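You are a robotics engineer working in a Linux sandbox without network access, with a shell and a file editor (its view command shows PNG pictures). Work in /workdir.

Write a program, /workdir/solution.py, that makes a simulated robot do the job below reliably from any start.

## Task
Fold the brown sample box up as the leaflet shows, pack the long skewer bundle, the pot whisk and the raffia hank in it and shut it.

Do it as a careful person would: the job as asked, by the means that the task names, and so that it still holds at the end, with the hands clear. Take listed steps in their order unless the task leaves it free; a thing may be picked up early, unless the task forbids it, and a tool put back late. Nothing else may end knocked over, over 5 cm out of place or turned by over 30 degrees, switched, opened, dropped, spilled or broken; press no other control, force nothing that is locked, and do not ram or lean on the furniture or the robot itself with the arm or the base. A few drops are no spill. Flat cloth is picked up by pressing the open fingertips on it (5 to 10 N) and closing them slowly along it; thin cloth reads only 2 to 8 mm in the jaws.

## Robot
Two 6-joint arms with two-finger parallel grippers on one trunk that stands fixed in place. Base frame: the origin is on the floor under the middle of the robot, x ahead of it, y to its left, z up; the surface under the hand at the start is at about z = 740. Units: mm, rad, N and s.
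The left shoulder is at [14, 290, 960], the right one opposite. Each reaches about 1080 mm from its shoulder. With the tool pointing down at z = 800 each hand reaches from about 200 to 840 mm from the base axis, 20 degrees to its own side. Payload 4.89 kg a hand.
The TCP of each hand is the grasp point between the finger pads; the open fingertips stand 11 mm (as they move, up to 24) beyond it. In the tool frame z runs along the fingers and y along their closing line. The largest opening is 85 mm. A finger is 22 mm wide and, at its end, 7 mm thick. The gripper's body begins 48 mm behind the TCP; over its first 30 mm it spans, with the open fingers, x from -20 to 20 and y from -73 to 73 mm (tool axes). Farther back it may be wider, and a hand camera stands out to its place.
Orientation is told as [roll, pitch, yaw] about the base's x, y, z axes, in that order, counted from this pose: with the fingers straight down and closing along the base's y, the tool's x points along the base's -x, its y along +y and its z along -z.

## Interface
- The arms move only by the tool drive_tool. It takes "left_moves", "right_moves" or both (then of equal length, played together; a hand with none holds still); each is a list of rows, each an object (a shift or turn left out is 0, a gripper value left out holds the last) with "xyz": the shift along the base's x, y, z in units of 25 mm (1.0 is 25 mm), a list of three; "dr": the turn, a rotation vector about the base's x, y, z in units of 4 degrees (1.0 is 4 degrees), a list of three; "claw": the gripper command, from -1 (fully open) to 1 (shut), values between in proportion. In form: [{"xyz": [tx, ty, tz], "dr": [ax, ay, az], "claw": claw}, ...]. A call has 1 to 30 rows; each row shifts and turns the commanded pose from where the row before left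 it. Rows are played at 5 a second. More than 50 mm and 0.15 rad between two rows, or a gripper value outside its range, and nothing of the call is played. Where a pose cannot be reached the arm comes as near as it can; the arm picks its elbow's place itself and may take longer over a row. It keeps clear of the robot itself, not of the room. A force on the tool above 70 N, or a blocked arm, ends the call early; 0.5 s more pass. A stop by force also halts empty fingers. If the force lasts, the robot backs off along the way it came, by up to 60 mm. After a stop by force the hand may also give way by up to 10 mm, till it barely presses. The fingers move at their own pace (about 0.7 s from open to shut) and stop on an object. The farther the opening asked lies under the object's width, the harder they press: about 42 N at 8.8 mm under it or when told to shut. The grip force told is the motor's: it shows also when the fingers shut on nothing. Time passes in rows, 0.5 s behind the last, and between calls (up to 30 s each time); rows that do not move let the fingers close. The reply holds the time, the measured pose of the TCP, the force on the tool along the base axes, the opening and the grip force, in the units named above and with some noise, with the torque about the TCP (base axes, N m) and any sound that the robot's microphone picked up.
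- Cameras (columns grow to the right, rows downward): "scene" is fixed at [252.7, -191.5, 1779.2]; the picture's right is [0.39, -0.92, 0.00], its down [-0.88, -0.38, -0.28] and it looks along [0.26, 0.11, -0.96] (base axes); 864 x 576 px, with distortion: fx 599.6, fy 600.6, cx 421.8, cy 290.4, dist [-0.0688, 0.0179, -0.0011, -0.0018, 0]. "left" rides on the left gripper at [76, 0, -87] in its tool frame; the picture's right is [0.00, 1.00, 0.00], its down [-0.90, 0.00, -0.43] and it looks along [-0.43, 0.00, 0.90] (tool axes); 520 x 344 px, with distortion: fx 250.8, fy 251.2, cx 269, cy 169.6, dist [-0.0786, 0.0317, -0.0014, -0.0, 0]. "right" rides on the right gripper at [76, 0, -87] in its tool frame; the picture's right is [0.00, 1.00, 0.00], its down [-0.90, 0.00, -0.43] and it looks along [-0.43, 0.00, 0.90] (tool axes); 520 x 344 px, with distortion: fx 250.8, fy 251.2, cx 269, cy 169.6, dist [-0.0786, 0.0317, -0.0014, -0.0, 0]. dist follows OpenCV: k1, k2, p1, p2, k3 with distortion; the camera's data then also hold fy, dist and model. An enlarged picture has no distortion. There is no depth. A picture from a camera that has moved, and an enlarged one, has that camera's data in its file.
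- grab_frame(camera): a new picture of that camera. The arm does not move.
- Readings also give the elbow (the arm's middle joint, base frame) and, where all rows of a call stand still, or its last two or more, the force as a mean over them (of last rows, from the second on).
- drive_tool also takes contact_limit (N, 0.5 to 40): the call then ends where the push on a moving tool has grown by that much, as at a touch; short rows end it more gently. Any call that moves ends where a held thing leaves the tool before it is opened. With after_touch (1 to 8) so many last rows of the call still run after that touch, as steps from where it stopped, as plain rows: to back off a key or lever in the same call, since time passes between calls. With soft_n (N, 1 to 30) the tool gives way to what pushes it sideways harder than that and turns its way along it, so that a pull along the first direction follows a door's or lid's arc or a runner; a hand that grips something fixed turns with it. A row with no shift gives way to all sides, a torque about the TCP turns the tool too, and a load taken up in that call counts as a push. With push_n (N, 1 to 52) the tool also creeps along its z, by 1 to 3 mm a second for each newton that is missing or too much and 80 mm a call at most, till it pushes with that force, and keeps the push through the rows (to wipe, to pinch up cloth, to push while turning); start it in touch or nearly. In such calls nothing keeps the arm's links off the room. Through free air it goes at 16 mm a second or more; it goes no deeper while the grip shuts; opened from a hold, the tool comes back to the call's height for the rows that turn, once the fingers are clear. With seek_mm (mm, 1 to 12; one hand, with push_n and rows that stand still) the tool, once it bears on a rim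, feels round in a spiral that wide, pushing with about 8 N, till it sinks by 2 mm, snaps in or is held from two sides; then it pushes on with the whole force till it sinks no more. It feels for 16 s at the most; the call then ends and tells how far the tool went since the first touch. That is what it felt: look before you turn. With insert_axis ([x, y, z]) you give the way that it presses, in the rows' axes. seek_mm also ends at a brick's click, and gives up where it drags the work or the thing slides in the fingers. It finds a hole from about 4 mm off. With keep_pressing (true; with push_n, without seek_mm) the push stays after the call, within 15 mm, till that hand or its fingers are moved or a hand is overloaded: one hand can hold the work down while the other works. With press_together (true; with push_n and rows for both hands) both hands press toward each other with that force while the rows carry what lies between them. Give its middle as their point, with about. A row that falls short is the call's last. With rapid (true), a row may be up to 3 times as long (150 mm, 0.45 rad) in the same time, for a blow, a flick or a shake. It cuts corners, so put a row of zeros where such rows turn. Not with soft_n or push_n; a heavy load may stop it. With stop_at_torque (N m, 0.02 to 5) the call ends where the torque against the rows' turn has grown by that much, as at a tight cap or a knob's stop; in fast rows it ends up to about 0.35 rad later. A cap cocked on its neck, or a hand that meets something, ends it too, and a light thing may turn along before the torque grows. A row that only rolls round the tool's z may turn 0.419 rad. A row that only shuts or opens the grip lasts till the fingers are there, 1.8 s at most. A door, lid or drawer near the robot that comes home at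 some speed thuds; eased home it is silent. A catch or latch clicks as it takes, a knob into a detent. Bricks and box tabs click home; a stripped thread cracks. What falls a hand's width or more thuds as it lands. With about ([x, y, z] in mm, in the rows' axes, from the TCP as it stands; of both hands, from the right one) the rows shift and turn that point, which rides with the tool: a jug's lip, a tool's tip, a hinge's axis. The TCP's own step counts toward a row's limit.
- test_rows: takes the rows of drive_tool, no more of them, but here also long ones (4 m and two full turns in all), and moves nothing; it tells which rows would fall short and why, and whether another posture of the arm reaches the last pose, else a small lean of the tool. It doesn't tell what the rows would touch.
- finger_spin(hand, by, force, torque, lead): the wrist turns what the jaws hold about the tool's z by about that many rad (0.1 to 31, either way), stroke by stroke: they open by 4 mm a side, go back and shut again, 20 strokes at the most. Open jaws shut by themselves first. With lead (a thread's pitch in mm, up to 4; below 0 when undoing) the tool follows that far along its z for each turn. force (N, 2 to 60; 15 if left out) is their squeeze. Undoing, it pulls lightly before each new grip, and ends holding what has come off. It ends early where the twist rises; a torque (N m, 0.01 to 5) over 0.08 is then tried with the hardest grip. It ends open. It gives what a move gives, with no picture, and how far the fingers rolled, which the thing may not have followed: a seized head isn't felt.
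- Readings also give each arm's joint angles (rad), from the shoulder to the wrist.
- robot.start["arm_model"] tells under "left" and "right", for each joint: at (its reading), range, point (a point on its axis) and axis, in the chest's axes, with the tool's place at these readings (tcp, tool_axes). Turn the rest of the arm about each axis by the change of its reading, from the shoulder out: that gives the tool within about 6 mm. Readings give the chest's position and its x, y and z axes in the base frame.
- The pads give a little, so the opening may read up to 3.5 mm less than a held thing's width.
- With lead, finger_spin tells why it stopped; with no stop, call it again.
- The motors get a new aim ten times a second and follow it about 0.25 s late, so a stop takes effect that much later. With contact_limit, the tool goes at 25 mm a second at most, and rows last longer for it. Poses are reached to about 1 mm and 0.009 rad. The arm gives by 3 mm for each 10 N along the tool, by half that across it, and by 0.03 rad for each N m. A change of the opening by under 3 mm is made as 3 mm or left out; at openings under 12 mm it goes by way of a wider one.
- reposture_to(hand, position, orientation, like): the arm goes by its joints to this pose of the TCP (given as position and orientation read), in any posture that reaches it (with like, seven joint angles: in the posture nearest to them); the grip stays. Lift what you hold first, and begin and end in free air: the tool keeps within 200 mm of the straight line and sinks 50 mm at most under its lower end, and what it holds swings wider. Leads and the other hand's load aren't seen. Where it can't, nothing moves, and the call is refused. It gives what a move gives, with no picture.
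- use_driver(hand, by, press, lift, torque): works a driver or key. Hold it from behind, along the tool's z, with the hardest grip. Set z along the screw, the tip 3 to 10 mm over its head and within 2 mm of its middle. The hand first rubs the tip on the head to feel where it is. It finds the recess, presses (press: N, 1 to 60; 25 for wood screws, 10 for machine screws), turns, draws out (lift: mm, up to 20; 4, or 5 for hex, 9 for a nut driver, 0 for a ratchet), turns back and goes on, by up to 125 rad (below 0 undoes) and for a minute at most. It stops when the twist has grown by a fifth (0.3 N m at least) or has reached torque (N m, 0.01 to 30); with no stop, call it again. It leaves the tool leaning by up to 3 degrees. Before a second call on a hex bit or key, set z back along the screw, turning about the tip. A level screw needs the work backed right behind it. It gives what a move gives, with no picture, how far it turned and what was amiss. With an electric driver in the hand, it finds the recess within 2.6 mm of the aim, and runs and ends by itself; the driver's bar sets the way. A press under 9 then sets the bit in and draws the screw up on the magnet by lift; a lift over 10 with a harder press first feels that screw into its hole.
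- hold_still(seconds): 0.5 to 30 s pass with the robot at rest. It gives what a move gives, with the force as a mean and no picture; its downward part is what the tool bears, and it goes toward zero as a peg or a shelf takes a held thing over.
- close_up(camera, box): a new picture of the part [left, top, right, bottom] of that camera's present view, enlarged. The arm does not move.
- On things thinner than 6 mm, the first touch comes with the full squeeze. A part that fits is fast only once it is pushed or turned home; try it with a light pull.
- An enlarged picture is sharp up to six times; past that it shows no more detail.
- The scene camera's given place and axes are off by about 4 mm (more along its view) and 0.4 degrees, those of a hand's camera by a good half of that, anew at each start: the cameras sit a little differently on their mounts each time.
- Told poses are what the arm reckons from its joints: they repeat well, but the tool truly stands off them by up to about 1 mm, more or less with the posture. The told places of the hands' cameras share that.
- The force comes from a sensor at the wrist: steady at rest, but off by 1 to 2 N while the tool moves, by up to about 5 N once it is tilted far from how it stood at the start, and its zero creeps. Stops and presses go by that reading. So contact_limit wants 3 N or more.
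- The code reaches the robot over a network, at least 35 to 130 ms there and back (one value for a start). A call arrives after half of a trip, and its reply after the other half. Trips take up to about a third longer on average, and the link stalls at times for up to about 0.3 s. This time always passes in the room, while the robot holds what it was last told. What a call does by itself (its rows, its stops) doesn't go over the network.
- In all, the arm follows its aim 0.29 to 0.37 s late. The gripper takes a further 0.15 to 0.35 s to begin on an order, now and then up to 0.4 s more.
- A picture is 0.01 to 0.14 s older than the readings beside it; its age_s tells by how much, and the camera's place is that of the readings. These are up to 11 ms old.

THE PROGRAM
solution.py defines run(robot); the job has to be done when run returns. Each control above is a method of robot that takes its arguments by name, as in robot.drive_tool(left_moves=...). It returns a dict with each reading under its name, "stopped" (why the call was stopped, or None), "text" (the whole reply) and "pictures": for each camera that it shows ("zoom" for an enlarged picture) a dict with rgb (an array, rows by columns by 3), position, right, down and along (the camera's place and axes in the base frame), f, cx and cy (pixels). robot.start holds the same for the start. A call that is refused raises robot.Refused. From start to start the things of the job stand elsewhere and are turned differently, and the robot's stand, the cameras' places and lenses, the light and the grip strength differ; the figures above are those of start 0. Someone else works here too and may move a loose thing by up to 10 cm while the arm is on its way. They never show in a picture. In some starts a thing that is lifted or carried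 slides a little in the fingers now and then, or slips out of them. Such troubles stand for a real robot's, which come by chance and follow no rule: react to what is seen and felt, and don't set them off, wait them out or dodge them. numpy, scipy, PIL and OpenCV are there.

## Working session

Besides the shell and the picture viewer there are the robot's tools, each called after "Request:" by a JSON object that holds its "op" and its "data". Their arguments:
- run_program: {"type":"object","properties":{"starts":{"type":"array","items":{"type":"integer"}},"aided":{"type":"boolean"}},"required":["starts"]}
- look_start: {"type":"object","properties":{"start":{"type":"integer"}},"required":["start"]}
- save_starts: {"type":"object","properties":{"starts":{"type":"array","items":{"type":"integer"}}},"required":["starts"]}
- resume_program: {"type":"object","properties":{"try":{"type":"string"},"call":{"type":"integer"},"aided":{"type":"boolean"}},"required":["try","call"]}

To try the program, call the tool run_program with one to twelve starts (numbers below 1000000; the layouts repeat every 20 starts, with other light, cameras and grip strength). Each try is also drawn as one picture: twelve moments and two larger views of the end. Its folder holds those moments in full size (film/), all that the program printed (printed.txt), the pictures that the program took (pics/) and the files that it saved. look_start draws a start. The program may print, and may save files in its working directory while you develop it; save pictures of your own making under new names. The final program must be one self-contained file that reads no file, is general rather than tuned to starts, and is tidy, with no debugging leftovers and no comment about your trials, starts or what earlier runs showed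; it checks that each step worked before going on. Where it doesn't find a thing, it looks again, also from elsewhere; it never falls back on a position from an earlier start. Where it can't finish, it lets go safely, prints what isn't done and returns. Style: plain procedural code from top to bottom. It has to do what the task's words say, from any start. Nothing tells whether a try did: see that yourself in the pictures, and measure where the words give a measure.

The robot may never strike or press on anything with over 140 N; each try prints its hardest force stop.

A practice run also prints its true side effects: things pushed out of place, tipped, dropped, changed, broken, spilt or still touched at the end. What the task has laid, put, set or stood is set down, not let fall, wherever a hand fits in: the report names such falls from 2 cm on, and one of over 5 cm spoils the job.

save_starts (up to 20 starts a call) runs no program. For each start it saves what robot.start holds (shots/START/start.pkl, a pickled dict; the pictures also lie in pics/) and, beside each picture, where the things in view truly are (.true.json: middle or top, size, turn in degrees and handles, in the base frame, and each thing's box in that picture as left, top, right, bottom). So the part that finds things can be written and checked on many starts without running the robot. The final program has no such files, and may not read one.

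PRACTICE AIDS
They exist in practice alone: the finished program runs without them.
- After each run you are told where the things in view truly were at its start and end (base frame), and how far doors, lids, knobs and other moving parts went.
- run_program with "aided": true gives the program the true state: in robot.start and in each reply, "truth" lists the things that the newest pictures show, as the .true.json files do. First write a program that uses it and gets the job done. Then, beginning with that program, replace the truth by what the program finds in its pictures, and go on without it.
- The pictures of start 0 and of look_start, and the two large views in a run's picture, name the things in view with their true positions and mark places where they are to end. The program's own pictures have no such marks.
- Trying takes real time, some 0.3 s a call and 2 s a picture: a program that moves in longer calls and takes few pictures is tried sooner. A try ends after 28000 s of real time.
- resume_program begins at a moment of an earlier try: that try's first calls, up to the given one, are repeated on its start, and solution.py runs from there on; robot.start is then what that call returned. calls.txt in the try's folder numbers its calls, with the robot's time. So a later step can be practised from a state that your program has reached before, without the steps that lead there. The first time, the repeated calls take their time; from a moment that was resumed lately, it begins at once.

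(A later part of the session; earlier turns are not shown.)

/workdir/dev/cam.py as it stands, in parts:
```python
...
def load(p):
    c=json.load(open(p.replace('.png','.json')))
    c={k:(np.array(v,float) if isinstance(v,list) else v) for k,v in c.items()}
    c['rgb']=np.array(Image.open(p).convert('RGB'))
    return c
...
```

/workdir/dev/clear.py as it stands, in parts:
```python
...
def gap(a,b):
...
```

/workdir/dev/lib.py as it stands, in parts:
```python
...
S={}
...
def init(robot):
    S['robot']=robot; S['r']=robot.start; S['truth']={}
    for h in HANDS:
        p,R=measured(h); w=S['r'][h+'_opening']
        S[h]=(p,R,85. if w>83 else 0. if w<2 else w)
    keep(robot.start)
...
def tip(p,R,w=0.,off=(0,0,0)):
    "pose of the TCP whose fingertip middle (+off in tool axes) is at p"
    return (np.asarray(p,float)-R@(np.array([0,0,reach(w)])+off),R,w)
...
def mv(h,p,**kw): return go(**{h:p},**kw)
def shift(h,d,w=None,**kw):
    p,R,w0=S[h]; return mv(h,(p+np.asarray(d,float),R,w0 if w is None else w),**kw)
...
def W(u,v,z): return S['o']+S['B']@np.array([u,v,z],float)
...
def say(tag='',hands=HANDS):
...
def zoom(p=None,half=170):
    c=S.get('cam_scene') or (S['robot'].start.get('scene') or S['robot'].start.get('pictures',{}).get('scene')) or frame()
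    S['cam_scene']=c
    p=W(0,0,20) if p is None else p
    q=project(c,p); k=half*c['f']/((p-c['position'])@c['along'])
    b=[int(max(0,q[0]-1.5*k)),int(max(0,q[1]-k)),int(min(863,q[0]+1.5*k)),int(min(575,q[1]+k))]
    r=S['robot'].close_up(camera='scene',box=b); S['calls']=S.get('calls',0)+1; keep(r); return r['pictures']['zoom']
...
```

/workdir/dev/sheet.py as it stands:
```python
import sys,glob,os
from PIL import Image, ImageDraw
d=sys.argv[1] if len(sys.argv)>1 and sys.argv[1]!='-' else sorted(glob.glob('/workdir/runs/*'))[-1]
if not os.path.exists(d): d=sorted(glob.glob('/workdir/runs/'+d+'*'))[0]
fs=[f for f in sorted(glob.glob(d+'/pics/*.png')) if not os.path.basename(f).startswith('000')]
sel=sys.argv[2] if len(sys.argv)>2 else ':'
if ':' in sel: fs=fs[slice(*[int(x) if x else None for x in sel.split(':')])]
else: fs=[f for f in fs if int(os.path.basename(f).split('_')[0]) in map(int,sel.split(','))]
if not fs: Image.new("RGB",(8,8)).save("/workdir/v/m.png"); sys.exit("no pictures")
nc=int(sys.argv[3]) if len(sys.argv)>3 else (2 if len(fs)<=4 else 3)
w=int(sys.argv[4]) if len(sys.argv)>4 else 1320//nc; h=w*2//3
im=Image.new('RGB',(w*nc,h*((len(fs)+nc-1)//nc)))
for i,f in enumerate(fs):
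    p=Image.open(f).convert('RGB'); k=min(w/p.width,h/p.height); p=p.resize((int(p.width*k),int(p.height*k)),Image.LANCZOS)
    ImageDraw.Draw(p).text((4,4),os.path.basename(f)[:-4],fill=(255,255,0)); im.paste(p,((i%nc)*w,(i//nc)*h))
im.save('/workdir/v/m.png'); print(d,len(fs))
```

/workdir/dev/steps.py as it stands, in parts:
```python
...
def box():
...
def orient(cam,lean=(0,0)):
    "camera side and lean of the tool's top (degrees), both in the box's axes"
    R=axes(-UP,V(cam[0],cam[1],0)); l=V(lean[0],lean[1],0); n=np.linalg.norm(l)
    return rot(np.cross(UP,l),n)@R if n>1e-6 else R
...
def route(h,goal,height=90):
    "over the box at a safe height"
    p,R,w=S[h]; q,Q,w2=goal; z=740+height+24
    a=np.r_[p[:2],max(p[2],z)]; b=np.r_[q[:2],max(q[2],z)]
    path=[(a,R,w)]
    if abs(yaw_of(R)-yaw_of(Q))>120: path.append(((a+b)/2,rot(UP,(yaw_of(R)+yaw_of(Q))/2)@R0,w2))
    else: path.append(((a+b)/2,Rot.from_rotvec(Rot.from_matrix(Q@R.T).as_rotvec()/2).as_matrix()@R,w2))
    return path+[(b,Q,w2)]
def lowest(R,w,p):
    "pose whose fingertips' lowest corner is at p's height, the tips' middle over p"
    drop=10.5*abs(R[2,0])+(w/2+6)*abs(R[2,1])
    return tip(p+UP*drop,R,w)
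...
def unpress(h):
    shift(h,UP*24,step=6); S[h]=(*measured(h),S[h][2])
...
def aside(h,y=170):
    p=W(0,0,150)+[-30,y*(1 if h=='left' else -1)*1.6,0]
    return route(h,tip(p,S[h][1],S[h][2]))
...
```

```bash
cd /workdir; cat > solution.py <<'EOF'
exec(open('/workdir/dev/lib.py').read()); exec(open('/workdir/dev/steps.py').read())
def run(robot):
    init(robot); box(); h='right'
    def C(z,w): return tip(W(0,-65.75,z),orient((-1,0)),w)
    say('start')
    for z,w in ((14,13),(28,13),(28,0),(22,0),(16,0),(10,0),(4,0)):
        mv(h,[C(z,w)]*3,step=3); say(f'z{z} w{w}',[h]); print(S['r']['right_finger_force'])
    mv(h,[C(14,13)]*3,step=3)
    unpress('left')
    R=orient((0,1),(25,0)); g=lowest(R,0,W(70,-65,55)); mv('left',route('left',g)+[g]); say('over')
    for z in (46,42,38,35,32,29):
        mv('left',lowest(R,0,W(70,-65,z)),step=3); say(f'z{z}',['left'])
    mv('left',g); zoom()
    mv(h,[C(14,30)],step=3); mv(h,C(60,30),step=10); say('free',[h])
    mv('right',aside('right')); say('end'); zoom()
EOF
```

```text
(no output)
```

Request:
{"op": "resume_program", "data": {"try": "029_start20", "call": 65, "aided": true}}

```text
start 20: the program crashed; ended at 189 s after 9 calls; force stops 0; side effects: sample box front is still touched; sample box inner is still touched; picture: runs/031_start20/film.png
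truly, at the start (base frame, mm): brown sample box middle [534.0, 144.0, 741.0], turned 2.0 degrees; long skewer bundle middle [497.0, -311.0, 755.0], turned 41.0 degrees; brown sample box inside top [534.0, 145.0, 743.0], turned 2.0 degrees; pot whisk middle [459.0, -264.0, 753.0], turned 41.0 degrees; raffia hank middle [419.0, -220.0, 753.0], turned 41.0 degrees; brown sample box right side middle [664.0, 148.0, 741.0], turned to 0.0 degrees (shut 90.0, open 0.0); brown sample box right back ear middle [661.0, 236.0, 741.0], turned to 0.0 degrees (shut 90.0, open 0.0); brown sample box back wall middle [531.0, 232.0, 741.0], turned to -0.0 degrees (shut 90.0, open 0.0); brown sample box right front ear middle [667.0, 59.0, 741.0], turned to 0.0 degrees (shut 90.0, open 0.0); leaflet middle [829.0, 49.0, 873.0], turned -92.0 degrees; brown sample box front wall middle [537.0, 55.0, 741.0], turned to -0.0 degrees (shut 90.0, open 0.0); brown sample box right lid wing middle [649.0, 321.0, 741.0], turned to 0.0 degrees (shut 90.0, open 0.0); brown sample box wall top middle [538.0, 33.0, 741.0], turned to -0.0 degrees (shut 90.0, open 0.0); brown sample box lid middle [528.0, 315.0, 741.0], turned to 0.0 degrees (shut 90.0, open 0.0); brown sample box inner wall middle [538.0, 11.0, 741.0], turned to 0.0 degrees (shut 90.0, open 0.0); brown sample box left side middle [403.0, 139.0, 741.0], turned to 0.0 degrees (shut 90.0, open 0.0)
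truly, at the end (base frame, mm): brown sample box middle [540.0, 138.0, 742.0], turned 1.0 degrees; long skewer bundle middle [497.0, -311.0, 755.0], turned 41.0 degrees; brown sample box inside top [540.0, 139.0, 743.0], turned 1.0 degrees; pot whisk middle [459.0, -264.0, 753.0], turned 41.0 degrees; raffia hank middle [419.0, -220.0, 753.0], turned 41.0 degrees; brown sample box wall top middle [541.0, 71.0, 781.0], turned to 67.8 degrees (shut 90.0, open 0.0); brown sample box inner wall middle [541.0, 78.0, 764.0], turned to 101.9 degrees (shut 90.0, open 0.0); brown sample box front wall middle [541.0, 68.0, 761.0], turned to 88.8 degrees (shut 90.0, open 0.0); brown sample box back wall middle [538.0, 226.0, 741.0], turned to 0.0 degrees (shut 90.0, open 0.0); brown sample box right front ear middle [629.0, 74.0, 761.0], turned to 89.4 degrees (shut 90.0, open 0.0); brown sample box left front ear middle [453.0, 70.0, 760.0], turned to 89.4 degrees (shut 90.0, open 0.0); brown sample box lid middle [536.0, 309.0, 741.0], turned to 0.0 degrees (shut 90.0, open 0.0); brown sample box left back ear middle [412.0, 217.0, 760.0], turned to -40.2 degrees (shut 90.0, open 0.0); brown sample box right back ear middle [663.0, 223.0, 760.0], turned to -38.8 degrees (shut 90.0, open 0.0); brown sample box right side middle [651.0, 140.0, 761.0], turned to 89.9 degrees (shut 90.0, open 0.0); brown sample box left side middle [428.0, 135.0, 761.0], turned to 90.1 degrees (shut 90.0, open 0.0)
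truly, parts that move: brown sample box right side turns from 90 (shut) to 0 (open) degrees: 0 at the start, 0 to 90.2 on the way, 89.9 at the end; brown sample box right back ear turns from 90 (shut) to 0 (open) degrees: 0 at the start, -38.8 to 0 on the way, -38.8 at the end; brown sample box back wall turns from 90 (shut) to 0 (open) degrees: -0 at the start, -0 to 6.3 on the way, 0 at the end; brown sample box right front ear turns from 90 (shut) to 0 (open) degrees: 0 at the start, 0 to 89.6 on the way, 89.4 at the end; brown sample box front wall turns from 90 (shut) to 0 (open) degrees: -0 at the start, -0 to 90.2 on the way, 88.8 at the end; brown sample box right lid wing turns from 90 (shut) to 0 (open) degrees: 0 at the start, 0 to 0 on the way, 0 at the end; brown sample box wall top turns from 90 (shut) to 0 (open) degrees: -0 at the start, -0 to 69.2 on the way, 67.8 at the end; brown sample box lid turns from 90 (shut) to 0 (open) degrees: 0 at the start, -0.1 to 0 on the way, 0 at the end
[0] start: L(0.9,55.1,6.7) F(-1.6,-2.2,35.7) w0 R(-0.4,-65.9,12.8) F(1.7,14.9,0.1) w9 |539,144,1 LS=90 RS=90 LFE=90 RFE=90 LBE=-40 RBE=-39 FW=90 WT=66 IW=114 BW=1
[1] z14 w13: R(-0.3,-68.4,14.2) F(-0.3,6.4,-2.5) w14 |539,144,1 tilt1 LS=90 RS=90 LFE=90 RFE=90 LBE=-40 RBE=-39 FW=90 WT=66 IW=114 BW=1
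2.8
[2] z28 w13: R(-0.1,-65.3,26.5) F(0.8,17.3,-8.5) w15 |539,144,1 tilt6 LS=90 RS=90 LFE=90 RFE=90 LBE=-40 RBE=-39 FW=90 WT=66 IW=110 BW=6
8.6
[3] z28 w0: R(-0.2,-66.5,23.7) F(0.6,19.1,-7.7) w10 e(-0,-0,-4) |539,142,1 tilt5 LS=90 RS=90 LFE=90 RFE=90 LBE=-40 RBE=-39 FW=90 WT=67 IW=112 BW=5
42.6
[4] z22 w0: R(-0.3,-67.9,18.8) F(-0.3,12.4,-2.4) w10 e(-0,-2,-3) |539,141,1 tilt3 LS=90 RS=90 LFE=90 RFE=90 LBE=-40 RBE=-39 FW=90 WT=68 IW=112 BW=3
43.1
[5] z16 w0: R(-0.4,-68.8,14.9) F(-0.4,8.2,0.7) w9 |539,141,1 tilt1 LS=90 RS=90 LFE=90 RFE=90 LBE=-40 RBE=-39 FW=90 WT=69 IW=111 BW=1
42.8
[6] z10 w0: R(-0.2,-68.9,12.2) F(-3.3,6.2,0.5) w9 e(0,-3,2) |539,141,1 LS=90 RS=90 LFE=90 RFE=90 LBE=-40 RBE=-39 FW=90 WT=69 IW=111 BW=1
43.0
[7] z4 w0: R(-0.1,-68.8,12.1) F(-6.6,1.3,13.3) w9 e(0,-3,8) |539,141,1 LS=90 RS=90 LFE=90 RFE=90 LBE=-40 RBE=-39 FW=90 WT=69 IW=111 BW=1
43.0
  hands gap -7 coup/wrist
hands would collide
```

```bash
cd /workdir; cat > solution.py <<'EOF'
exec(open('/workdir/dev/lib.py').read()); exec(open('/workdir/dev/steps.py').read())
def run(robot):
    init(robot); box(); h='right'
    def C(z,w): return tip(W(0,-65.75,z),orient((-1,0)),w)
    say('start')
    mv(h,[C(13,11)]*3,step=3); say('loose')
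    unpress('left'); say('unpressed'); box()
    R=orient((0,1),(25,0)); g=lowest(R,0,W(70,-65,55))
    mv('left',[lowest(S['left'][1],0,W(30,54,70)),lowest(R,0,W(100,20,70)),lowest(R,0,W(100,-65,70)),g]); say('over')
    for z in (46,42,38,35,32,29,26):
        mv('left',lowest(R,0,W(70,-65,z)),step=3); say(f'z{z}',['left'])
    mv('left',g); zoom()
    mv(h,[C(14,30)],step=3); say('open',[h]); mv(h,C(60,30),step=10); say('free',[h])
    mv('right',aside('right')); say('end'); zoom()
EOF
```

```text
(no output)
```

Request:
{"op": "resume_program", "data": {"try": "029_start20", "call": 65, "aided": true}}

```text
start 20: the program crashed; ended at 177 s after 2 calls; force stops 0; side effects: sample box front is still touched; sample box inner is still touched; picture: runs/032_start20/film.png
truly, at the start (base frame, mm): brown sample box middle [534.0, 144.0, 741.0], turned 2.0 degrees; long skewer bundle middle [497.0, -311.0, 755.0], turned 41.0 degrees; brown sample box inside top [534.0, 145.0, 743.0], turned 2.0 degrees; pot whisk middle [459.0, -264.0, 753.0], turned 41.0 degrees; raffia hank middle [419.0, -220.0, 753.0], turned 41.0 degrees; brown sample box right side middle [664.0, 148.0, 741.0], turned to 0.0 degrees (shut 90.0, open 0.0); brown sample box right back ear middle [661.0, 236.0, 741.0], turned to 0.0 degrees (shut 90.0, open 0.0); brown sample box back wall middle [531.0, 232.0, 741.0], turned to -0.0 degrees (shut 90.0, open 0.0); brown sample box right front ear middle [667.0, 59.0, 741.0], turned to 0.0 degrees (shut 90.0, open 0.0); leaflet middle [829.0, 49.0, 873.0], turned -92.0 degrees; brown sample box front wall middle [537.0, 55.0, 741.0], turned to -0.0 degrees (shut 90.0, open 0.0); brown sample box right lid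 wing middle [649.0, 321.0, 741.0], turned to 0.0 degrees (shut 90.0, open 0.0); brown sample box wall top middle [538.0, 33.0, 741.0], turned to -0.0 degrees (shut 90.0, open 0.0); brown sample box lid middle [528.0, 315.0, 741.0], turned to 0.0 degrees (shut 90.0, open 0.0); brown sample box inner wall middle [538.0, 11.0, 741.0], turned to 0.0 degrees (shut 90.0, open 0.0); brown sample box left side middle [403.0, 139.0, 741.0], turned to 0.0 degrees (shut 90.0, open 0.0)
truly, at the end (base frame, mm): brown sample box middle [541.0, 138.0, 742.0], turned 1.0 degrees; long skewer bundle middle [497.0, -311.0, 755.0], turned 41.0 degrees; brown sample box inside top [541.0, 140.0, 744.0], turned 1.0 degrees; pot whisk middle [459.0, -264.0, 753.0], turned 41.0 degrees; raffia hank middle [419.0, -220.0, 753.0], turned 41.0 degrees; brown sample box wall top middle [542.0, 73.0, 782.0], turned to 66.4 degrees (shut 90.0, open 0.0); brown sample box inner wall middle [542.0, 77.0, 765.0], turned to 108.0 degrees (shut 90.0, open 0.0); brown sample box front wall middle [542.0, 69.0, 762.0], turned to 89.5 degrees (shut 90.0, open 0.0); brown sample box back wall middle [538.0, 227.0, 742.0], turned to 0.5 degrees (shut 90.0, open 0.0); brown sample box right front ear middle [630.0, 75.0, 761.0], turned to 89.5 degrees (shut 90.0, open 0.0); brown sample box left front ear middle [454.0, 70.0, 761.0], turned to 89.5 degrees (shut 90.0, open 0.0); brown sample box lid middle [536.0, 310.0, 742.0], turned to 0.0 degrees (shut 90.0, open 0.0); brown sample box left back ear middle [413.0, 218.0, 760.0], turned to -40.2 degrees (shut 90.0, open 0.0); brown sample box right back ear middle [664.0, 224.0, 760.0], turned to -38.8 degrees (shut 90.0, open 0.0); brown sample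 box right side middle [652.0, 141.0, 761.0], turned to 90.1 degrees (shut 90.0, open 0.0); brown sample box left side middle [429.0, 136.0, 761.0], turned to 90.2 degrees (shut 90.0, open 0.0)
truly, parts that move: brown sample box right side turns from 90 (shut) to 0 (open) degrees: 0 at the start, 0 to 90.2 on the way, 90.1 at the end; brown sample box right back ear turns from 90 (shut) to 0 (open) degrees: 0 at the start, -38.8 to 0 on the way, -38.8 at the end; brown sample box back wall turns from 90 (shut) to 0 (open) degrees: -0 at the start, -0 to 1.4 on the way, 0.5 at the end; brown sample box right front ear turns from 90 (shut) to 0 (open) degrees: 0 at the start, 0 to 89.6 on the way, 89.5 at the end; brown sample box front wall turns from 90 (shut) to 0 (open) degrees: -0 at the start, -0 to 90.2 on the way, 89.5 at the end; brown sample box right lid wing turns from 90 (shut) to 0 (open) degrees: 0 at the start, 0 to 0 on the way, 0 at the end; brown sample box wall top turns from 90 (shut) to 0 (open) degrees: -0 at the start, -0 to 66.5 on the way, 66.4 at the end; brown sample box lid turns from 90 (shut) to 0 (open) degrees: 0 at the start, -0.1 to 0 on the way, 0 at the end
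[0] start: L(0.9,55.1,6.7) F(-1.6,-2.2,35.7) w0 R(-0.4,-65.9,12.8) F(1.7,14.9,0.1) w9 |539,144,1 LS=90 RS=90 LFE=90 RFE=90 LBE=-40 RBE=-39 FW=90 WT=66 IW=114 BW=1
[1] loose: L(1.0,54.9,6.7) F(-1.6,-2.3,35.5) w0 R(-0.6,-67.6,13.6) F(-0.5,8.9,-2.5) w12 |539,144,1 tilt1 LS=90 RS=90 LFE=90 RFE=90 LBE=-40 RBE=-39 FW=90 WT=66 IW=113 BW=1
[2] unpressed: L(-1.8,55.0,17.2) F(0.2,-0.5,-1.8) w0 R(1.4,-70.2,13.8) F(-0.6,0.3,0.2) w12 e(2,-4,1) |541,138,1 LS=90 RS=90 LFE=90 RFE=90 LBE=-40 RBE=-39 FW=90 WT=66 IW=108
  hands gap -3 coup/box
hands would collide
```

```bash
cd /workdir
cat > dev/off.py <<'EOF'
exec(open('/workdir/dev/lib.py').read()); exec(open('/workdir/dev/steps.py').read())
S['o']=np.array([540,150,740.]); S['B']=np.eye(3)
EOF
python3 - <<'EOF'
exec(open('/workdir/dev/off.py').read())
for ur in (0,-30,-45):
  r=tip(W(ur,-65.75,13),orient((-1,0)),11)
  for cam in ((0,1),(-1,1),(-1,0)):
    for u,lean in ((60,(25,0)),(60,(15,25)),(80,(25,0)),(60,(0,35)),(60,(30,10))):
        print(ur,cam,u,lean,'%.0f %s'%gap(lowest(orient(cam,lean),0,W(u,-65,38)),r))
EOF
```

```text
0 (0, 1) 60 (25, 0) -12 coup/box
0 (0, 1) 60 (15, 25) -4 coup/body
0 (0, 1) 80 (25, 0) 6 coup/box
0 (0, 1) 60 (0, 35) -9 coup/palm
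0 (0, 1) 60 (30, 10) -5 coup/box
0 (-1, 1) 60 (25, 0) -1 coup/box
0 (-1, 1) 60 (15, 25) -10 coup/box
0 (-1, 1) 80 (25, 0) 16 coup/box
0 (-1, 1) 60 (0, 35) -15 coup/body
0 (-1, 1) 60 (30, 10) 3 coup/box
0 (-1, 0) 60 (25, 0) -14 cam/wrist
0 (-1, 0) 60 (15, 25) -1 cam/body
0 (-1, 0) 80 (25, 0) -2 cam/wrist
0 (-1, 0) 60 (0, 35) -9 coup/box
0 (-1, 0) 60 (30, 10) -7 cam/wrist
-30 (0, 1) 60 (25, 0) 16 coup/box
-30 (0, 1) 60 (15, 25) 5 coup/box
-30 (0, 1) 80 (25, 0) 36 coup/box
-30 (0, 1) 60 (0, 35) 7 coup/palm
-30 (0, 1) 60 (30, 10) 25 coup/box
-30 (-1, 1) 60 (25, 0) 25 coup/box
-30 (-1, 1) 60 (15, 25) 6 coup/box
-30 (-1, 1) 80 (25, 0) 45 coup/box
-30 (-1, 1) 60 (0, 35) -5 coup/box
-30 (-1, 1) 60 (30, 10) 33 coup/box
-30 (-1, 0) 60 (25, 0) 7 cam/wrist
-30 (-1, 0) 60 (15, 25) 6 cam/body
-30 (-1, 0) 80 (25, 0) 21 cam/box
-30 (-1, 0) 60 (0, 35) 3 cam/palm
-30 (-1, 0) 60 (30, 10) 18 cam/wrist
-45 (0, 1) 60 (25, 0) 31 coup/box
-45 (0, 1) 60 (15, 25) 15 coup/box
-45 (0, 1) 80 (25, 0) 51 coup/box
-45 (0, 1) 60 (0, 35) 11 coup/box
-45 (0, 1) 60 (30, 10) 40 coup/box
-45 (-1, 1) 60 (25, 0) 40 coup/box
-45 (-1, 1) 60 (15, 25) 21 coup/box
-45 (-1, 1) 80 (25, 0) 60 coup/box
-45 (-1, 1) 60 (0, 35) 1 coup/box
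-45 (-1, 1) 60 (30, 10) 48 coup/box
-45 (-1, 0) 60 (25, 0) 19 cam/box
-45 (-1, 0) 60 (15, 25) 16 cam/body
-45 (-1, 0) 80 (25, 0) 33 cam/box
-45 (-1, 0) 60 (0, 35) 3 cam/palm
-45 (-1, 0) 60 (30, 10) 28 cam/box
```

```bash
cd /workdir; cat >> dev/steps.py <<'EOF'
def tuck_front(h,u=-30):
    def AB(a,b):
        d=np.subtract(b,a); w=np.hypot(*d)
        return tip(W(u,*a),orient((-1,0),(0,-np.degrees(math.atan2(d[1],d[0])))),w,(0,-w/2,0))
    mv(h,[AB((-140,60),(-110,89)),AB((-135,34),(-105,63))],step=20); say('before',[h])
    for a,b in (((-100,35),(-70,64)),((-71,32),(-41.6,60.7)),((-70.5,31),(-37,52.5)),((-70,29),(-34.5,40.5)),((-70,24),(-37.5,26.5)),((-70,16),(-48,16)),((-70,13),(-55,13)),((-70,12),(-61,12))):
        mv(h,AB(a,b),step=4); say(f'B{b}',[h])
EOF
cat > solution.py <<'EOF'
exec(open('/workdir/dev/lib.py').read()); exec(open('/workdir/dev/steps.py').read())
def run(robot):
    init(robot); box(); h='right'
    tuck_front(h)
    unpress('left'); say('unpressed'); box()
    R=orient((-1,1),(25,0)); g=lowest(R,0,W(65,-65,55))
    mv('left',[lowest(S['left'][1],0,W(30,54,70)),lowest(R,0,W(90,20,70)),lowest(R,0,W(90,-65,70)),g]); say('over')
    for z in (46,42,38,35,32,29,26):
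        mv('left',lowest(R,0,W(65,-65,z)),step=3); say(f'z{z}',['left'])
    mv('left',g); zoom()
    shift(h,(0,0,0),30,step=3); say('open',[h]); shift(h,(0,0,50),step=10); say('free',[h])
    mv('right',aside('right')); say('end'); zoom()
EOF
```

```text
(no output)
```

Request:
{"op": "resume_program", "data": {"try": "029_start20", "call": 55, "aided": true}}

```text
start 20: the program ran to its end; ended at 194 s after 25 calls; force stops 0; side effects: none; picture: runs/033_start20/film.png
truly, at the start (base frame, mm): brown sample box middle [534.0, 144.0, 741.0], turned 2.0 degrees; long skewer bundle middle [497.0, -311.0, 755.0], turned 41.0 degrees; brown sample box inside top [534.0, 145.0, 743.0], turned 2.0 degrees; pot whisk middle [459.0, -264.0, 753.0], turned 41.0 degrees; raffia hank middle [419.0, -220.0, 753.0], turned 41.0 degrees; brown sample box right side middle [664.0, 148.0, 741.0], turned to 0.0 degrees (shut 90.0, open 0.0); brown sample box right back ear middle [661.0, 236.0, 741.0], turned to 0.0 degrees (shut 90.0, open 0.0); brown sample box back wall middle [531.0, 232.0, 741.0], turned to -0.0 degrees (shut 90.0, open 0.0); brown sample box right front ear middle [667.0, 59.0, 741.0], turned to 0.0 degrees (shut 90.0, open 0.0); leaflet middle [829.0, 49.0, 873.0], turned -92.0 degrees; brown sample box front wall middle [537.0, 55.0, 741.0], turned to -0.0 degrees (shut 90.0, open 0.0); brown sample box right lid wing middle [649.0, 321.0, 741.0], turned to 0.0 degrees (shut 90.0, open 0.0); brown sample box wall top middle [538.0, 33.0, 741.0], turned to -0.0 degrees (shut 90.0, open 0.0); brown sample box lid middle [528.0, 315.0, 741.0], turned to 0.0 degrees (shut 90.0, open 0.0); brown sample box inner wall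 middle [538.0, 11.0, 741.0], turned to 0.0 degrees (shut 90.0, open 0.0); brown sample box left side middle [403.0, 139.0, 741.0], turned to 0.0 degrees (shut 90.0, open 0.0)
truly, at the end (base frame, mm): brown sample box middle [539.0, 147.0, 742.0], turned 1.0 degrees; long skewer bundle middle [497.0, -311.0, 755.0], turned 41.0 degrees; brown sample box inside top [539.0, 148.0, 743.0], turned 1.0 degrees; pot whisk middle [459.0, -264.0, 753.0], turned 41.0 degrees; raffia hank middle [419.0, -220.0, 753.0], turned 41.0 degrees; brown sample box right front ear middle [630.0, 82.0, 762.0], turned to 88.3 degrees (shut 90.0, open 0.0); brown sample box inner wall middle [541.0, 72.0, 789.0], turned to 36.3 degrees (shut 90.0, open 0.0); brown sample box wall top middle [541.0, 55.0, 775.0], turned to 57.0 degrees (shut 90.0, open 0.0); brown sample box right side middle [652.0, 149.0, 761.0], turned to 86.9 degrees (shut 90.0, open 0.0); brown sample box front wall middle [541.0, 66.0, 757.0], turned to 52.4 degrees (shut 90.0, open 0.0); brown sample box right back ear middle [663.0, 232.0, 760.0], turned to -38.8 degrees (shut 90.0, open 0.0); brown sample box left front ear middle [452.0, 78.0, 761.0], turned to 88.5 degrees (shut 90.0, open 0.0); brown sample box back wall middle [537.0, 235.0, 742.0], turned to -0.0 degrees (shut 90.0, open 0.0); brown sample box left side middle [427.0, 144.0, 761.0], turned to 88.1 degrees (shut 90.0, open 0.0); leaflet middle [842.0, 48.0, 873.0], turned -93.0 degrees; goods tray middle [458.0, -265.0, 746.0], turned 41.0 degrees
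truly, parts that move: brown sample box right side turns from 90 (shut) to 0 (open) degrees: 0 at the start, 0 to 90.5 on the way, 86.9 at the end; brown sample box right back ear turns from 90 (shut) to 0 (open) degrees: 0 at the start, -38.8 to 0 on the way, -38.8 at the end; brown sample box back wall turns from 90 (shut) to 0 (open) degrees: -0 at the start, -0 to 1.7 on the way, -0 at the end; brown sample box right front ear turns from 90 (shut) to 0 (open) degrees: 0 at the start, 0 to 93.4 on the way, 88.3 at the end; brown sample box front wall turns from 90 (shut) to 0 (open) degrees: -0 at the start, -0 to 90.8 on the way, 52.4 at the end; brown sample box right lid wing turns from 90 (shut) to 0 (open) degrees: 0 at the start, 0 to 0 on the way, 0 at the end; brown sample box wall top turns from 90 (shut) to 0 (open) degrees: -0 at the start, -0 to 98.7 on the way, 57 at the end; brown sample box lid turns from 90 (shut) to 0 (open) degrees: 0 at the start, -0.1 to 0 on the way, 0 at the end
E=-39 FW=87 WT=57 IW=2 BW=1
[4] B(-37, 52.5): R(-30.1,-54.1,42.9) F(-0.6,-2.0,1.9) w40 |540,146,2 LS=88 RS=87 LFE=90 RFE=90 LBE=-40 RBE=-39 FW=88 WT=69 IW=2 BW=1
[5] B(-34.5, 40.5): R(-29.9,-52.5,35.7) F(-0.9,-1.5,3.0) w37 |540,146,2 LS=88 RS=88 LFE=91 RFE=93 LBE=-40 RBE=-39 FW=91 WT=83 IW=5 BW=1
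[6] B(-37.5, 26.5): R(-29.6,-53.9,28.5) F(-0.8,-3.5,5.8) w33 e(0,-0,3) |540,146,2 LS=90 RS=90 LFE=90 RFE=92 LBE=-40 RBE=-39 FW=91 WT=97 IW=11 BW=1
[7] B(-48, 16): R(-29.4,-58.7,22.1) F(-0.4,-2.3,13.6) w24 e(1,0,6) |540,146,2 LS=90 RS=90 LFE=90 RFE=91 LBE=-40 RBE=-39 FW=91 WT=99 IW=37 BW=1
[8] B(-55, 13): R(-29.3,-61.5,19.6) F(-2.1,-2.3,13.6) w18 e(1,1,7) |540,146,2 LS=90 RS=90 LFE=90 RFE=90 LBE=-40 RBE=-39 FW=90 WT=98 IW=55 BW=1
[9] B(-61, 12): R(-29.3,-62.6,19.4) F(0.1,1.6,16.1) w17 e(0,2,7) |540,146,2 LS=90 RS=90 LFE=89 RFE=89 LBE=-40 RBE=-39 FW=88 WT=97 IW=59 BW=1
[10] unpressed: L(-1.9,52.9,16.7) F(0.2,-0.5,-1.9) w0 R(-29.3,-62.7,19.4) F(-2.2,0.5,16.1) w17 e(0,2,7) |540,146,2 LS=90 RS=90 LFE=89 RFE=89 LBE=-40 RBE=-39 FW=88 WT=97 IW=60
[11] over: L(65.3,-65.0,60.7) F(0.6,-1.0,0.1) w0 R(-29.5,-62.6,19.5) F(-2.0,0.9,17.2) w17 e(1,2,8) |540,146,2 LS=90 RS=90 LFE=89 RFE=89 LBE=-40 RBE=-39 FW=88 WT=96 IW=61
[12] z46: L(65.6,-65.2,51.8) F(0.6,-0.6,0.3) w0 |540,146,2 LS=90 RS=90 LFE=89 RFE=89 LBE=-40 RBE=-39 FW=88 WT=95 IW=62
[13] z42: L(66.3,-65.4,47.2) F(0.6,-0.7,0.1) w0 |540,146,2 LS=90 RS=90 LFE=89 RFE=89 LBE=-40 RBE=-39 FW=88 WT=95 IW=63
[14] z38: L(65.9,-65.6,43.7) F(0.1,-1.0,0.3) w0 |540,146,2 LS=90 RS=90 LFE=89 RFE=89 LBE=-40 RBE=-39 FW=88 WT=94 IW=63
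[15] z35: L(66.2,-65.6,43.2) F(-0.6,-0.2,5.2) w0 e(1,-0,3) |540,146,2 LS=90 RS=90 LFE=89 RFE=89 LBE=-40 RBE=-39 FW=88 WT=94 IW=64
[16] z32: L(66.1,-65.4,42.6) F(-2.6,0.7,12.2) w0 e(1,-0,6) |540,146,2 LS=90 RS=90 LFE=89 RFE=89 LBE=-40 RBE=-39 FW=88 WT=94 IW=64
[17] z29: L(66.2,-65.3,42.2) F(-4.4,1.6,19.1) w0 e(1,-0,8) |540,146,2 LS=90 RS=90 LFE=89 RFE=89 LBE=-40 RBE=-39 FW=88 WT=94 IW=64
[18] z26: L(66.0,-65.2,41.8) F(-6.3,2.3,27.7) w0 e(1,0,11) |540,146,2 LS=90 RS=90 LFE=89 RFE=89 LBE=-40 RBE=-39 FW=88 WT=94 IW=64
[22] open: R(-29.5,-62.6,21.4) F(0.0,1.0,3.3) w30 e(1,2,9) |539,144,2 LS=90 RS=90 LFE=89 RFE=89 LBE=-40 RBE=-39 FW=86 WT=88 IW=49
[23] free: R(-29.7,-64.8,63.0) F(-0.0,-0.1,0.4) w30 |539,147,1 LS=88 RS=87 LFE=88 RFE=88 LBE=-40 RBE=-39 FW=52 WT=57 IW=36
[24] end: L(66.1,-64.8,60.2) F(0.4,-0.6,-0.6) w0 R(-37.8,-270.5,150.4) F(0.2,0.5,0.9) w30 |539,147,1 LS=88 RS=87 LFE=88 RFE=88 RBE=-39 FW=52 WT=57 IW=36
```

```bash
cd /workdir; python3 dev/sheet.py - : 2
```

```text
/workdir/runs/033_start20 3
```

View /workdir/v/m.png

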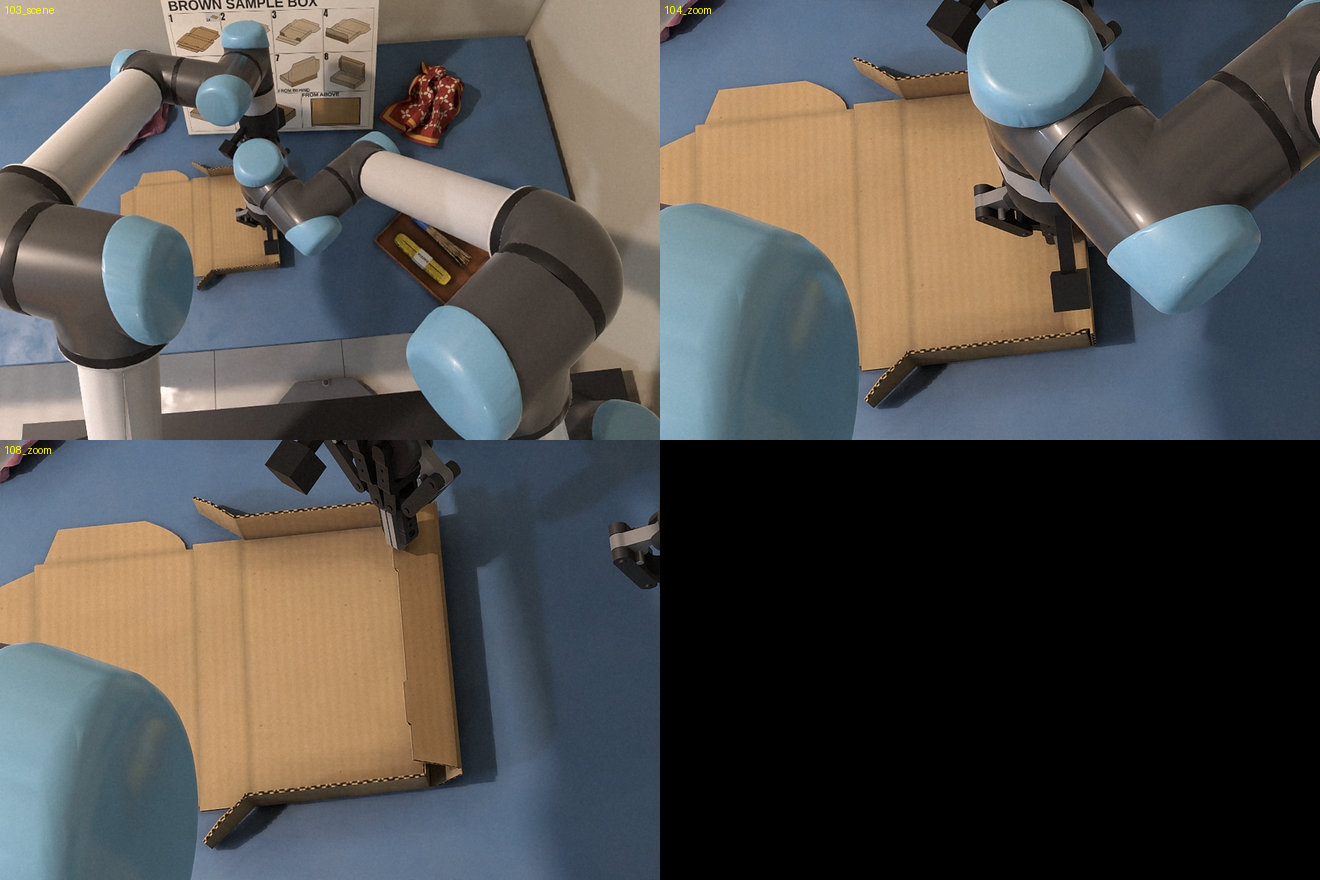

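```bash
cd /workdir
python3 - <<'EOF'
import re
s=open('/workdir/dev/steps.py').read()
s=s.replace("((-70,24),(-37.5,26.5)),((-70,16),(-48,16)),((-70,13),(-55,13)),((-70,12),(-61,12))):\n        mv(h,AB(a,b),step=4); say(f'B{b}',[h])",
"((-70,24),(-37.5,26.5)),((-70,18),(-48,18))):\n        mv(h,AB(a,b),step=4); say(f'B{b}',[h])\n    for v,z,w in ((-62,16,14),(-64,16,7),(-65.5,15,0),(-65.5,12,0),(-65.5,8,0)):\n        mv(h,[tip(W(u,v,z),orient((-1,0)),w)]*4,step=3); say(f'z{z} w{w}',[h])")
open('/workdir/dev/steps.py','w').write(s)
import pickle
st=pickle.load(open('/workdir/shots/0/start.pkl','rb'))
import json
print(json.dumps(st['arm_model'],default=lambda a:a.tolist())[:2500])
EOF
cat > solution.py <<'EOF'
exec(open('/workdir/dev/lib.py').read()); exec(open('/workdir/dev/steps.py').read())
def run(robot):
    init(robot); box(); h='right'
    tuck_front(h)
    shift(h,(0,0,0),30,step=3); say('open',[h]); shift(h,(0,0,50),step=10); say('free',[h])
    mv('right',aside('right')); say('end'); zoom()
EOF
```

```text
{"left": {"at": [0.34383, 0.19984, 0.0, 1.5584, 1.75772, 1.57045, 0.34435], "range": [[-2.96706, 2.96706], [-1.65806, 1.95477], [0.0, 0.0], [0.03491, 2.86234], [-1.15192, 4.76475], [-2.96706, 2.96706], [-3.05433, 3.05433]], "point": [[60.0, 420.0, 0.0], [13.5, 290.1, 0.0], [13.5, 290.1, 0.0], [137.0, 385.0, 416.5], [499.6, 255.1, 343.5], [456.8, 135.6, 343.5], [550.9, 101.8, 243.5]], "axis": [[0.0, 0.0, -1.0], [0.3371, 0.9415, 0.0], [0.0, 0.0, 0.0], [0.3371, 0.9415, 0.0], [-0.3371, -0.9415, 0.0], [0.9415, -0.3371, -0.0003], [0.0004, 0.0003, 1.0]], "slides": [false, false, false, false, false, false, false], "tcp": [550.9, 101.8, 101.5], "tool_axes": [[-1.0, -0.0004, 0.0004], [-0.0004, 1.0, -0.0003], [-0.0004, -0.0003, -1.0]]}, "right": {"at": [-0.19705, 0.20106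, 0.0, 1.65352, 1.85686, 1.56888, -0.19548], "range": [[-2.96706, 2.96706], [-1.65806, 1.95477], [0.0, 0.0], [0.03491, 2.86234], [-1.15192, 4.76475], [-2.96706, 2.96706], [-3.05433, 3.05433]], "point": [[60.0, -420.0, 0.0], [87.0, -284.7, 0.0], [87.0, -284.7, 0.0], [144.6, -429.7, 416.4], [513.7, -503.4, 306.7], [538.5, -378.9, 306.7], [636.9, -398.3, 206.9]], "axis": [[0.0, 0.0, 1.0], [0.1957, 0.9807, 0.0], [0.0, 0.0, 0.0], [0.1957, 0.9807, 0.0], [-0.1957, -0.9807, 0.0], [-0.9807, 0.1957, -0.0024], [0.0027, 0.0014, -1.0]], "slides": [false, false, false, false, false, false, false], "tcp": [637.2, -398.1, 64.9], "tool_axes": [[-1.0, 0.0016, -0.0027], [0.0016, 1.0, 0.0014], [0.0027, 0.0014, -1.0]]}}
```

Request:
{"op": "resume_program", "data": {"try": "029_start20", "call": 55, "aided": true}}

```text
start 20: the program ran to its end; ended at 183 s after 17 calls; force stops 0; side effects: sample box is still touched; picture: runs/034_start20/film.png
truly, at the start (base frame, mm): brown sample box middle [534.0, 144.0, 741.0], turned 2.0 degrees; long skewer bundle middle [497.0, -311.0, 755.0], turned 41.0 degrees; brown sample box inside top [534.0, 145.0, 743.0], turned 2.0 degrees; pot whisk middle [459.0, -264.0, 753.0], turned 41.0 degrees; raffia hank middle [419.0, -220.0, 753.0], turned 41.0 degrees; brown sample box right side middle [664.0, 148.0, 741.0], turned to 0.0 degrees (shut 90.0, open 0.0); brown sample box right back ear middle [661.0, 236.0, 741.0], turned to 0.0 degrees (shut 90.0, open 0.0); brown sample box back wall middle [531.0, 232.0, 741.0], turned to -0.0 degrees (shut 90.0, open 0.0); brown sample box right front ear middle [667.0, 59.0, 741.0], turned to 0.0 degrees (shut 90.0, open 0.0); leaflet middle [829.0, 49.0, 873.0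], turned -92.0 degrees; brown sample box front wall middle [537.0, 55.0, 741.0], turned to -0.0 degrees (shut 90.0, open 0.0); brown sample box right lid wing middle [649.0, 321.0, 741.0], turned to 0.0 degrees (shut 90.0, open 0.0); brown sample box wall top middle [538.0, 33.0, 741.0], turned to -0.0 degrees (shut 90.0, open 0.0); brown sample box lid middle [528.0, 315.0, 741.0], turned to 0.0 degrees (shut 90.0, open 0.0); brown sample box inner wall middle [538.0, 11.0, 741.0], turned to 0.0 degrees (shut 90.0, open 0.0); brown sample box left side middle [403.0, 139.0, 741.0], turned to 0.0 degrees (shut 90.0, open 0.0)
truly, at the end (base frame, mm): brown sample box middle [540.0, 146.0, 741.0], turned 2.0 degrees; long skewer bundle middle [497.0, -311.0, 755.0], turned 41.0 degrees; brown sample box inside top [540.0, 147.0, 743.0], turned 2.0 degrees; pot whisk middle [459.0, -264.0, 753.0], turned 41.0 degrees; raffia hank middle [419.0, -220.0, 753.0], turned 41.0 degrees; brown sample box back wall middle [537.0, 234.0, 742.0], turned to 0.6 degrees (shut 90.0, open 0.0); brown sample box lid middle [535.0, 317.0, 742.0], turned to -0.1 degrees (shut 90.0, open 0.0); brown sample box right back ear middle [663.0, 232.0, 759.0], turned to -38.8 degrees (shut 90.0, open 0.0); brown sample box left back ear middle [411.0, 224.0, 760.0], turned to -40.2 degrees (shut 90.0, open 0.0); brown sample box right side middle [652.0, 149.0, 761.0], turned to 86.9 degrees (shut 90.0, open 0.0); brown sample box left side middle [428.0, 142.0, 761.0], turned to 88.1 degrees (shut 90.0, open 0.0); brown sample box inner wall middle [542.0, 70.0, 790.0], turned to 32.1 degrees (shut 90.0, open 0.0); brown sample box front wall middle [542.0, 65.0, 757.0], turned to 52.5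 degrees (shut 90.0, open 0.0); brown sample box wall top middle [542.0, 55.0, 775.0], turned to 57.2 degrees (shut 90.0, open 0.0); brown sample box right front ear middle [630.0, 82.0, 762.0], turned to 88.6 degrees (shut 90.0, open 0.0); brown sample box left front ear middle [453.0, 77.0, 761.0], turned to 88.6 degrees (shut 90.0, open 0.0)
truly, parts that move: brown sample box right side turns from 90 (shut) to 0 (open) degrees: 0 at the start, 0 to 90.4 on the way, 86.9 at the end; brown sample box right back ear turns from 90 (shut) to 0 (open) degrees: 0 at the start, -38.8 to 0 on the way, -38.8 at the end; brown sample box back wall turns from 90 (shut) to 0 (open) degrees: -0 at the start, -0 to 0.6 on the way, 0.6 at the end; brown sample box right front ear turns from 90 (shut) to 0 (open) degrees: 0 at the start, 0 to 93.1 on the way, 88.6 at the end; brown sample box front wall turns from 90 (shut) to 0 (open) degrees: -0 at the start, -0 to 90.7 on the way, 52.5 at the end; brown sample box right lid wing turns from 90 (shut) to 0 (open) degrees: 0 at the start, 0 to 0 on the way, 0 at the end; brown sample box wall top turns from 90 (shut) to 0 (open) degrees: -0 at the start, -0 to 98.7 on the way, 57.2 at the end; brown sample box lid turns from 90 (shut) to 0 (open) degrees: 0 at the start, -0.1 to 0 on the way, -0.1 at the end
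[1] before: R(-30.3,-120.5,49.3) F(-1.3,-0.2,2.4) w42 |539,146,2 LS=88 RS=87 LFE=89 RFE=89 LBE=-40 RBE=-39 FW=52 WT=55 IW=1 BW=1
[2] B(-70, 64): R(-30.1,-85.4,50.1) F(-1.6,-1.4,2.4) w42 |539,146,2 LS=88 RS=87 LFE=89 RFE=89 LBE=-40 RBE=-39 FW=64 WT=58 IW=1 BW=1
[3] B(-41.6, 60.7): R(-29.5,-56.9,47.1) F(-1.1,-2.5,1.7) w41 |540,146,2 LS=88 RS=87 LFE=89 RFE=89 LBE=-40 RBE=-39 FW=86 WT=57 IW=2 BW=1
[4] B(-37, 52.5): R(-30.1,-54.0,43.1) F(-2.6,-2.0,2.8) w40 |540,146,2 LS=88 RS=87 LFE=90 RFE=90 LBE=-40 RBE=-39 FW=88 WT=68 IW=2 BW=1
[5] B(-34.5, 40.5): R(-29.7,-52.5,35.7) F(-1.3,-3.0,3.4) w36 |540,146,2 LS=88 RS=88 LFE=91 RFE=93 LBE=-40 RBE=-39 FW=91 WT=83 IW=5 BW=1
[6] B(-37.5, 26.5): R(-29.5,-53.8,29.2) F(-0.5,-3.6,7.3) w33 e(0,-0,4) |540,146,2 LS=90 RS=90 LFE=91 RFE=92 LBE=-40 RBE=-39 FW=91 WT=97 IW=11 BW=1
[7] B(-48, 18): R(-29.8,-58.8,23.9) F(-0.5,-1.5,13.0) w24 e(0,0,6) |540,146,2 LS=90 RS=90 LFE=90 RFE=91 LBE=-40 RBE=-39 FW=91 WT=99 IW=33 BW=1
[8] z16 w14: R(-29.4,-62.1,22.7) F(-1.2,-4.3,14.4) w17 e(0,-0,7) |540,146,2 LS=90 RS=90 LFE=90 RFE=90 LBE=-40 RBE=-39 FW=91 WT=98 IW=53 BW=1
[9] z16 w7: R(-29.5,-62.4,22.5) F(-0.5,-2.0,15.7) w16 e(0,2,6) |540,146,2 LS=90 RS=90 LFE=90 RFE=90 LBE=-40 RBE=-39 FW=90 WT=98 IW=56 BW=1
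[10] z15 w0: R(-29.3,-63.1,23.1) F(-3.5,0.9,14.3) w16 e(0,2,8) |540,146,2 LS=90 RS=90 LFE=90 RFE=90 LBE=-40 RBE=-39 FW=89 WT=98 IW=58 BW=1
[11] z12 w0: R(-29.3,-63.2,23.1) F(-1.8,0.5,21.0) w16 e(0,2,11) |540,146,2 LS=90 RS=90 LFE=89 RFE=90 LBE=-40 RBE=-39 FW=89 WT=98 IW=58 BW=1
[12] z8 w0: R(-29.3,-63.3,23.1) F(-4.5,-4.2,31.3) w16 e(0,2,15) |540,146,2 LS=90 RS=90 LFE=89 RFE=89 LBE=-40 RBE=-39 FW=89 WT=98 IW=58 BW=1
[13] open: R(-29.5,-62.8,24.8) F(-1.4,1.1,3.3) w30 e(0,2,16) |540,146,2 LS=90 RS=90 LFE=89 RFE=89 LBE=-40 RBE=-39 FW=86 WT=90 IW=44 BW=1
[14] free: R(-30.1,-65.4,58.9) F(-0.0,-0.6,-0.1) w30 |540,146,2 LS=88 RS=87 LFE=89 RFE=89 LBE=-40 RBE=-39 FW=52 WT=57 IW=32 BW=1
[15] end: L(1.6,54.7,6.6) F(-2.0,3.2,35.6) w0 R(-37.8,-271.2,150.9) F(0.3,0.5,0.2) w30 |540,146,2 LS=88 RS=87 LFE=89 RFE=89 LBE=-40 RBE=-39 FW=52 WT=57 IW=32 BW=1
```

```bash
cd /workdir; cat >> dev/steps.py <<'EOF'
def tuck_front(h,u=-61):
    def AB(a,b):
        d=np.subtract(b,a); w=np.hypot(*d)
        return tip(W(u,*a),orient((-1,0),(0,-np.degrees(math.atan2(d[1],d[0])))),w,(0,-w/2,0))
    mv(h,[AB((-140,60),(-110,89)),AB((-135,34),(-105,65))],step=20); say('before',[h])
    for a,b in (((-100,35),(-68,67)),((-71,32),(-38.5,62.5)),((-70.5,31),(-33.5,53)),((-70,28),(-30.5,38.2)),((-70,23),(-32,26)),((-70,16),(-37,16)),((-70,10),(-45,10))):
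        mv(h,AB(a,b),step=4); say(f'B{b}',[h])
    for v,z,w in ((-62,10,15),(-64,11,7),(-65.5,11,0),(-65.5,8,0)):
        mv(h,[tip(W(u,v,z),orient((-1,0)),w)]*4,step=3); say(f'z{z} w{w}',[h])
EOF
cat > solution.py <<'EOF'
exec(open('/workdir/dev/lib.py').read()); exec(open('/workdir/dev/steps.py').read())
def run(robot):
    init(robot); box(); h='right'
    tuck_front(h)
    mv(h,[tip(W(-61,-65.5,11),orient((-1,0)),10)]*3,step=3); say('loose',[h])
    unpress('left'); say('unpressed'); box()
    R=orient((-1,1),(5,10)); g=lowest(R,0,W(70,-65,55))
    mv('left',[lowest(S['left'][1],0,W(30,54,70)),lowest(R,0,W(80,20,70)),lowest(R,0,W(80,-65,70)),g]); say('over',['left'])
    for z in (42,38,35,32,29,26):
        mv('left',lowest(R,0,W(70,-65,z)),step=3); say(f'z{z}',['left'])
    mv('left',g)
    shift(h,(0,0,0),30,step=3); say('open',[h]); shift(h,(0,0,50),step=10); say('free',[h])
    mv('right',aside('right')); say('end'); zoom()
EOF
```

```text
(no output)
```

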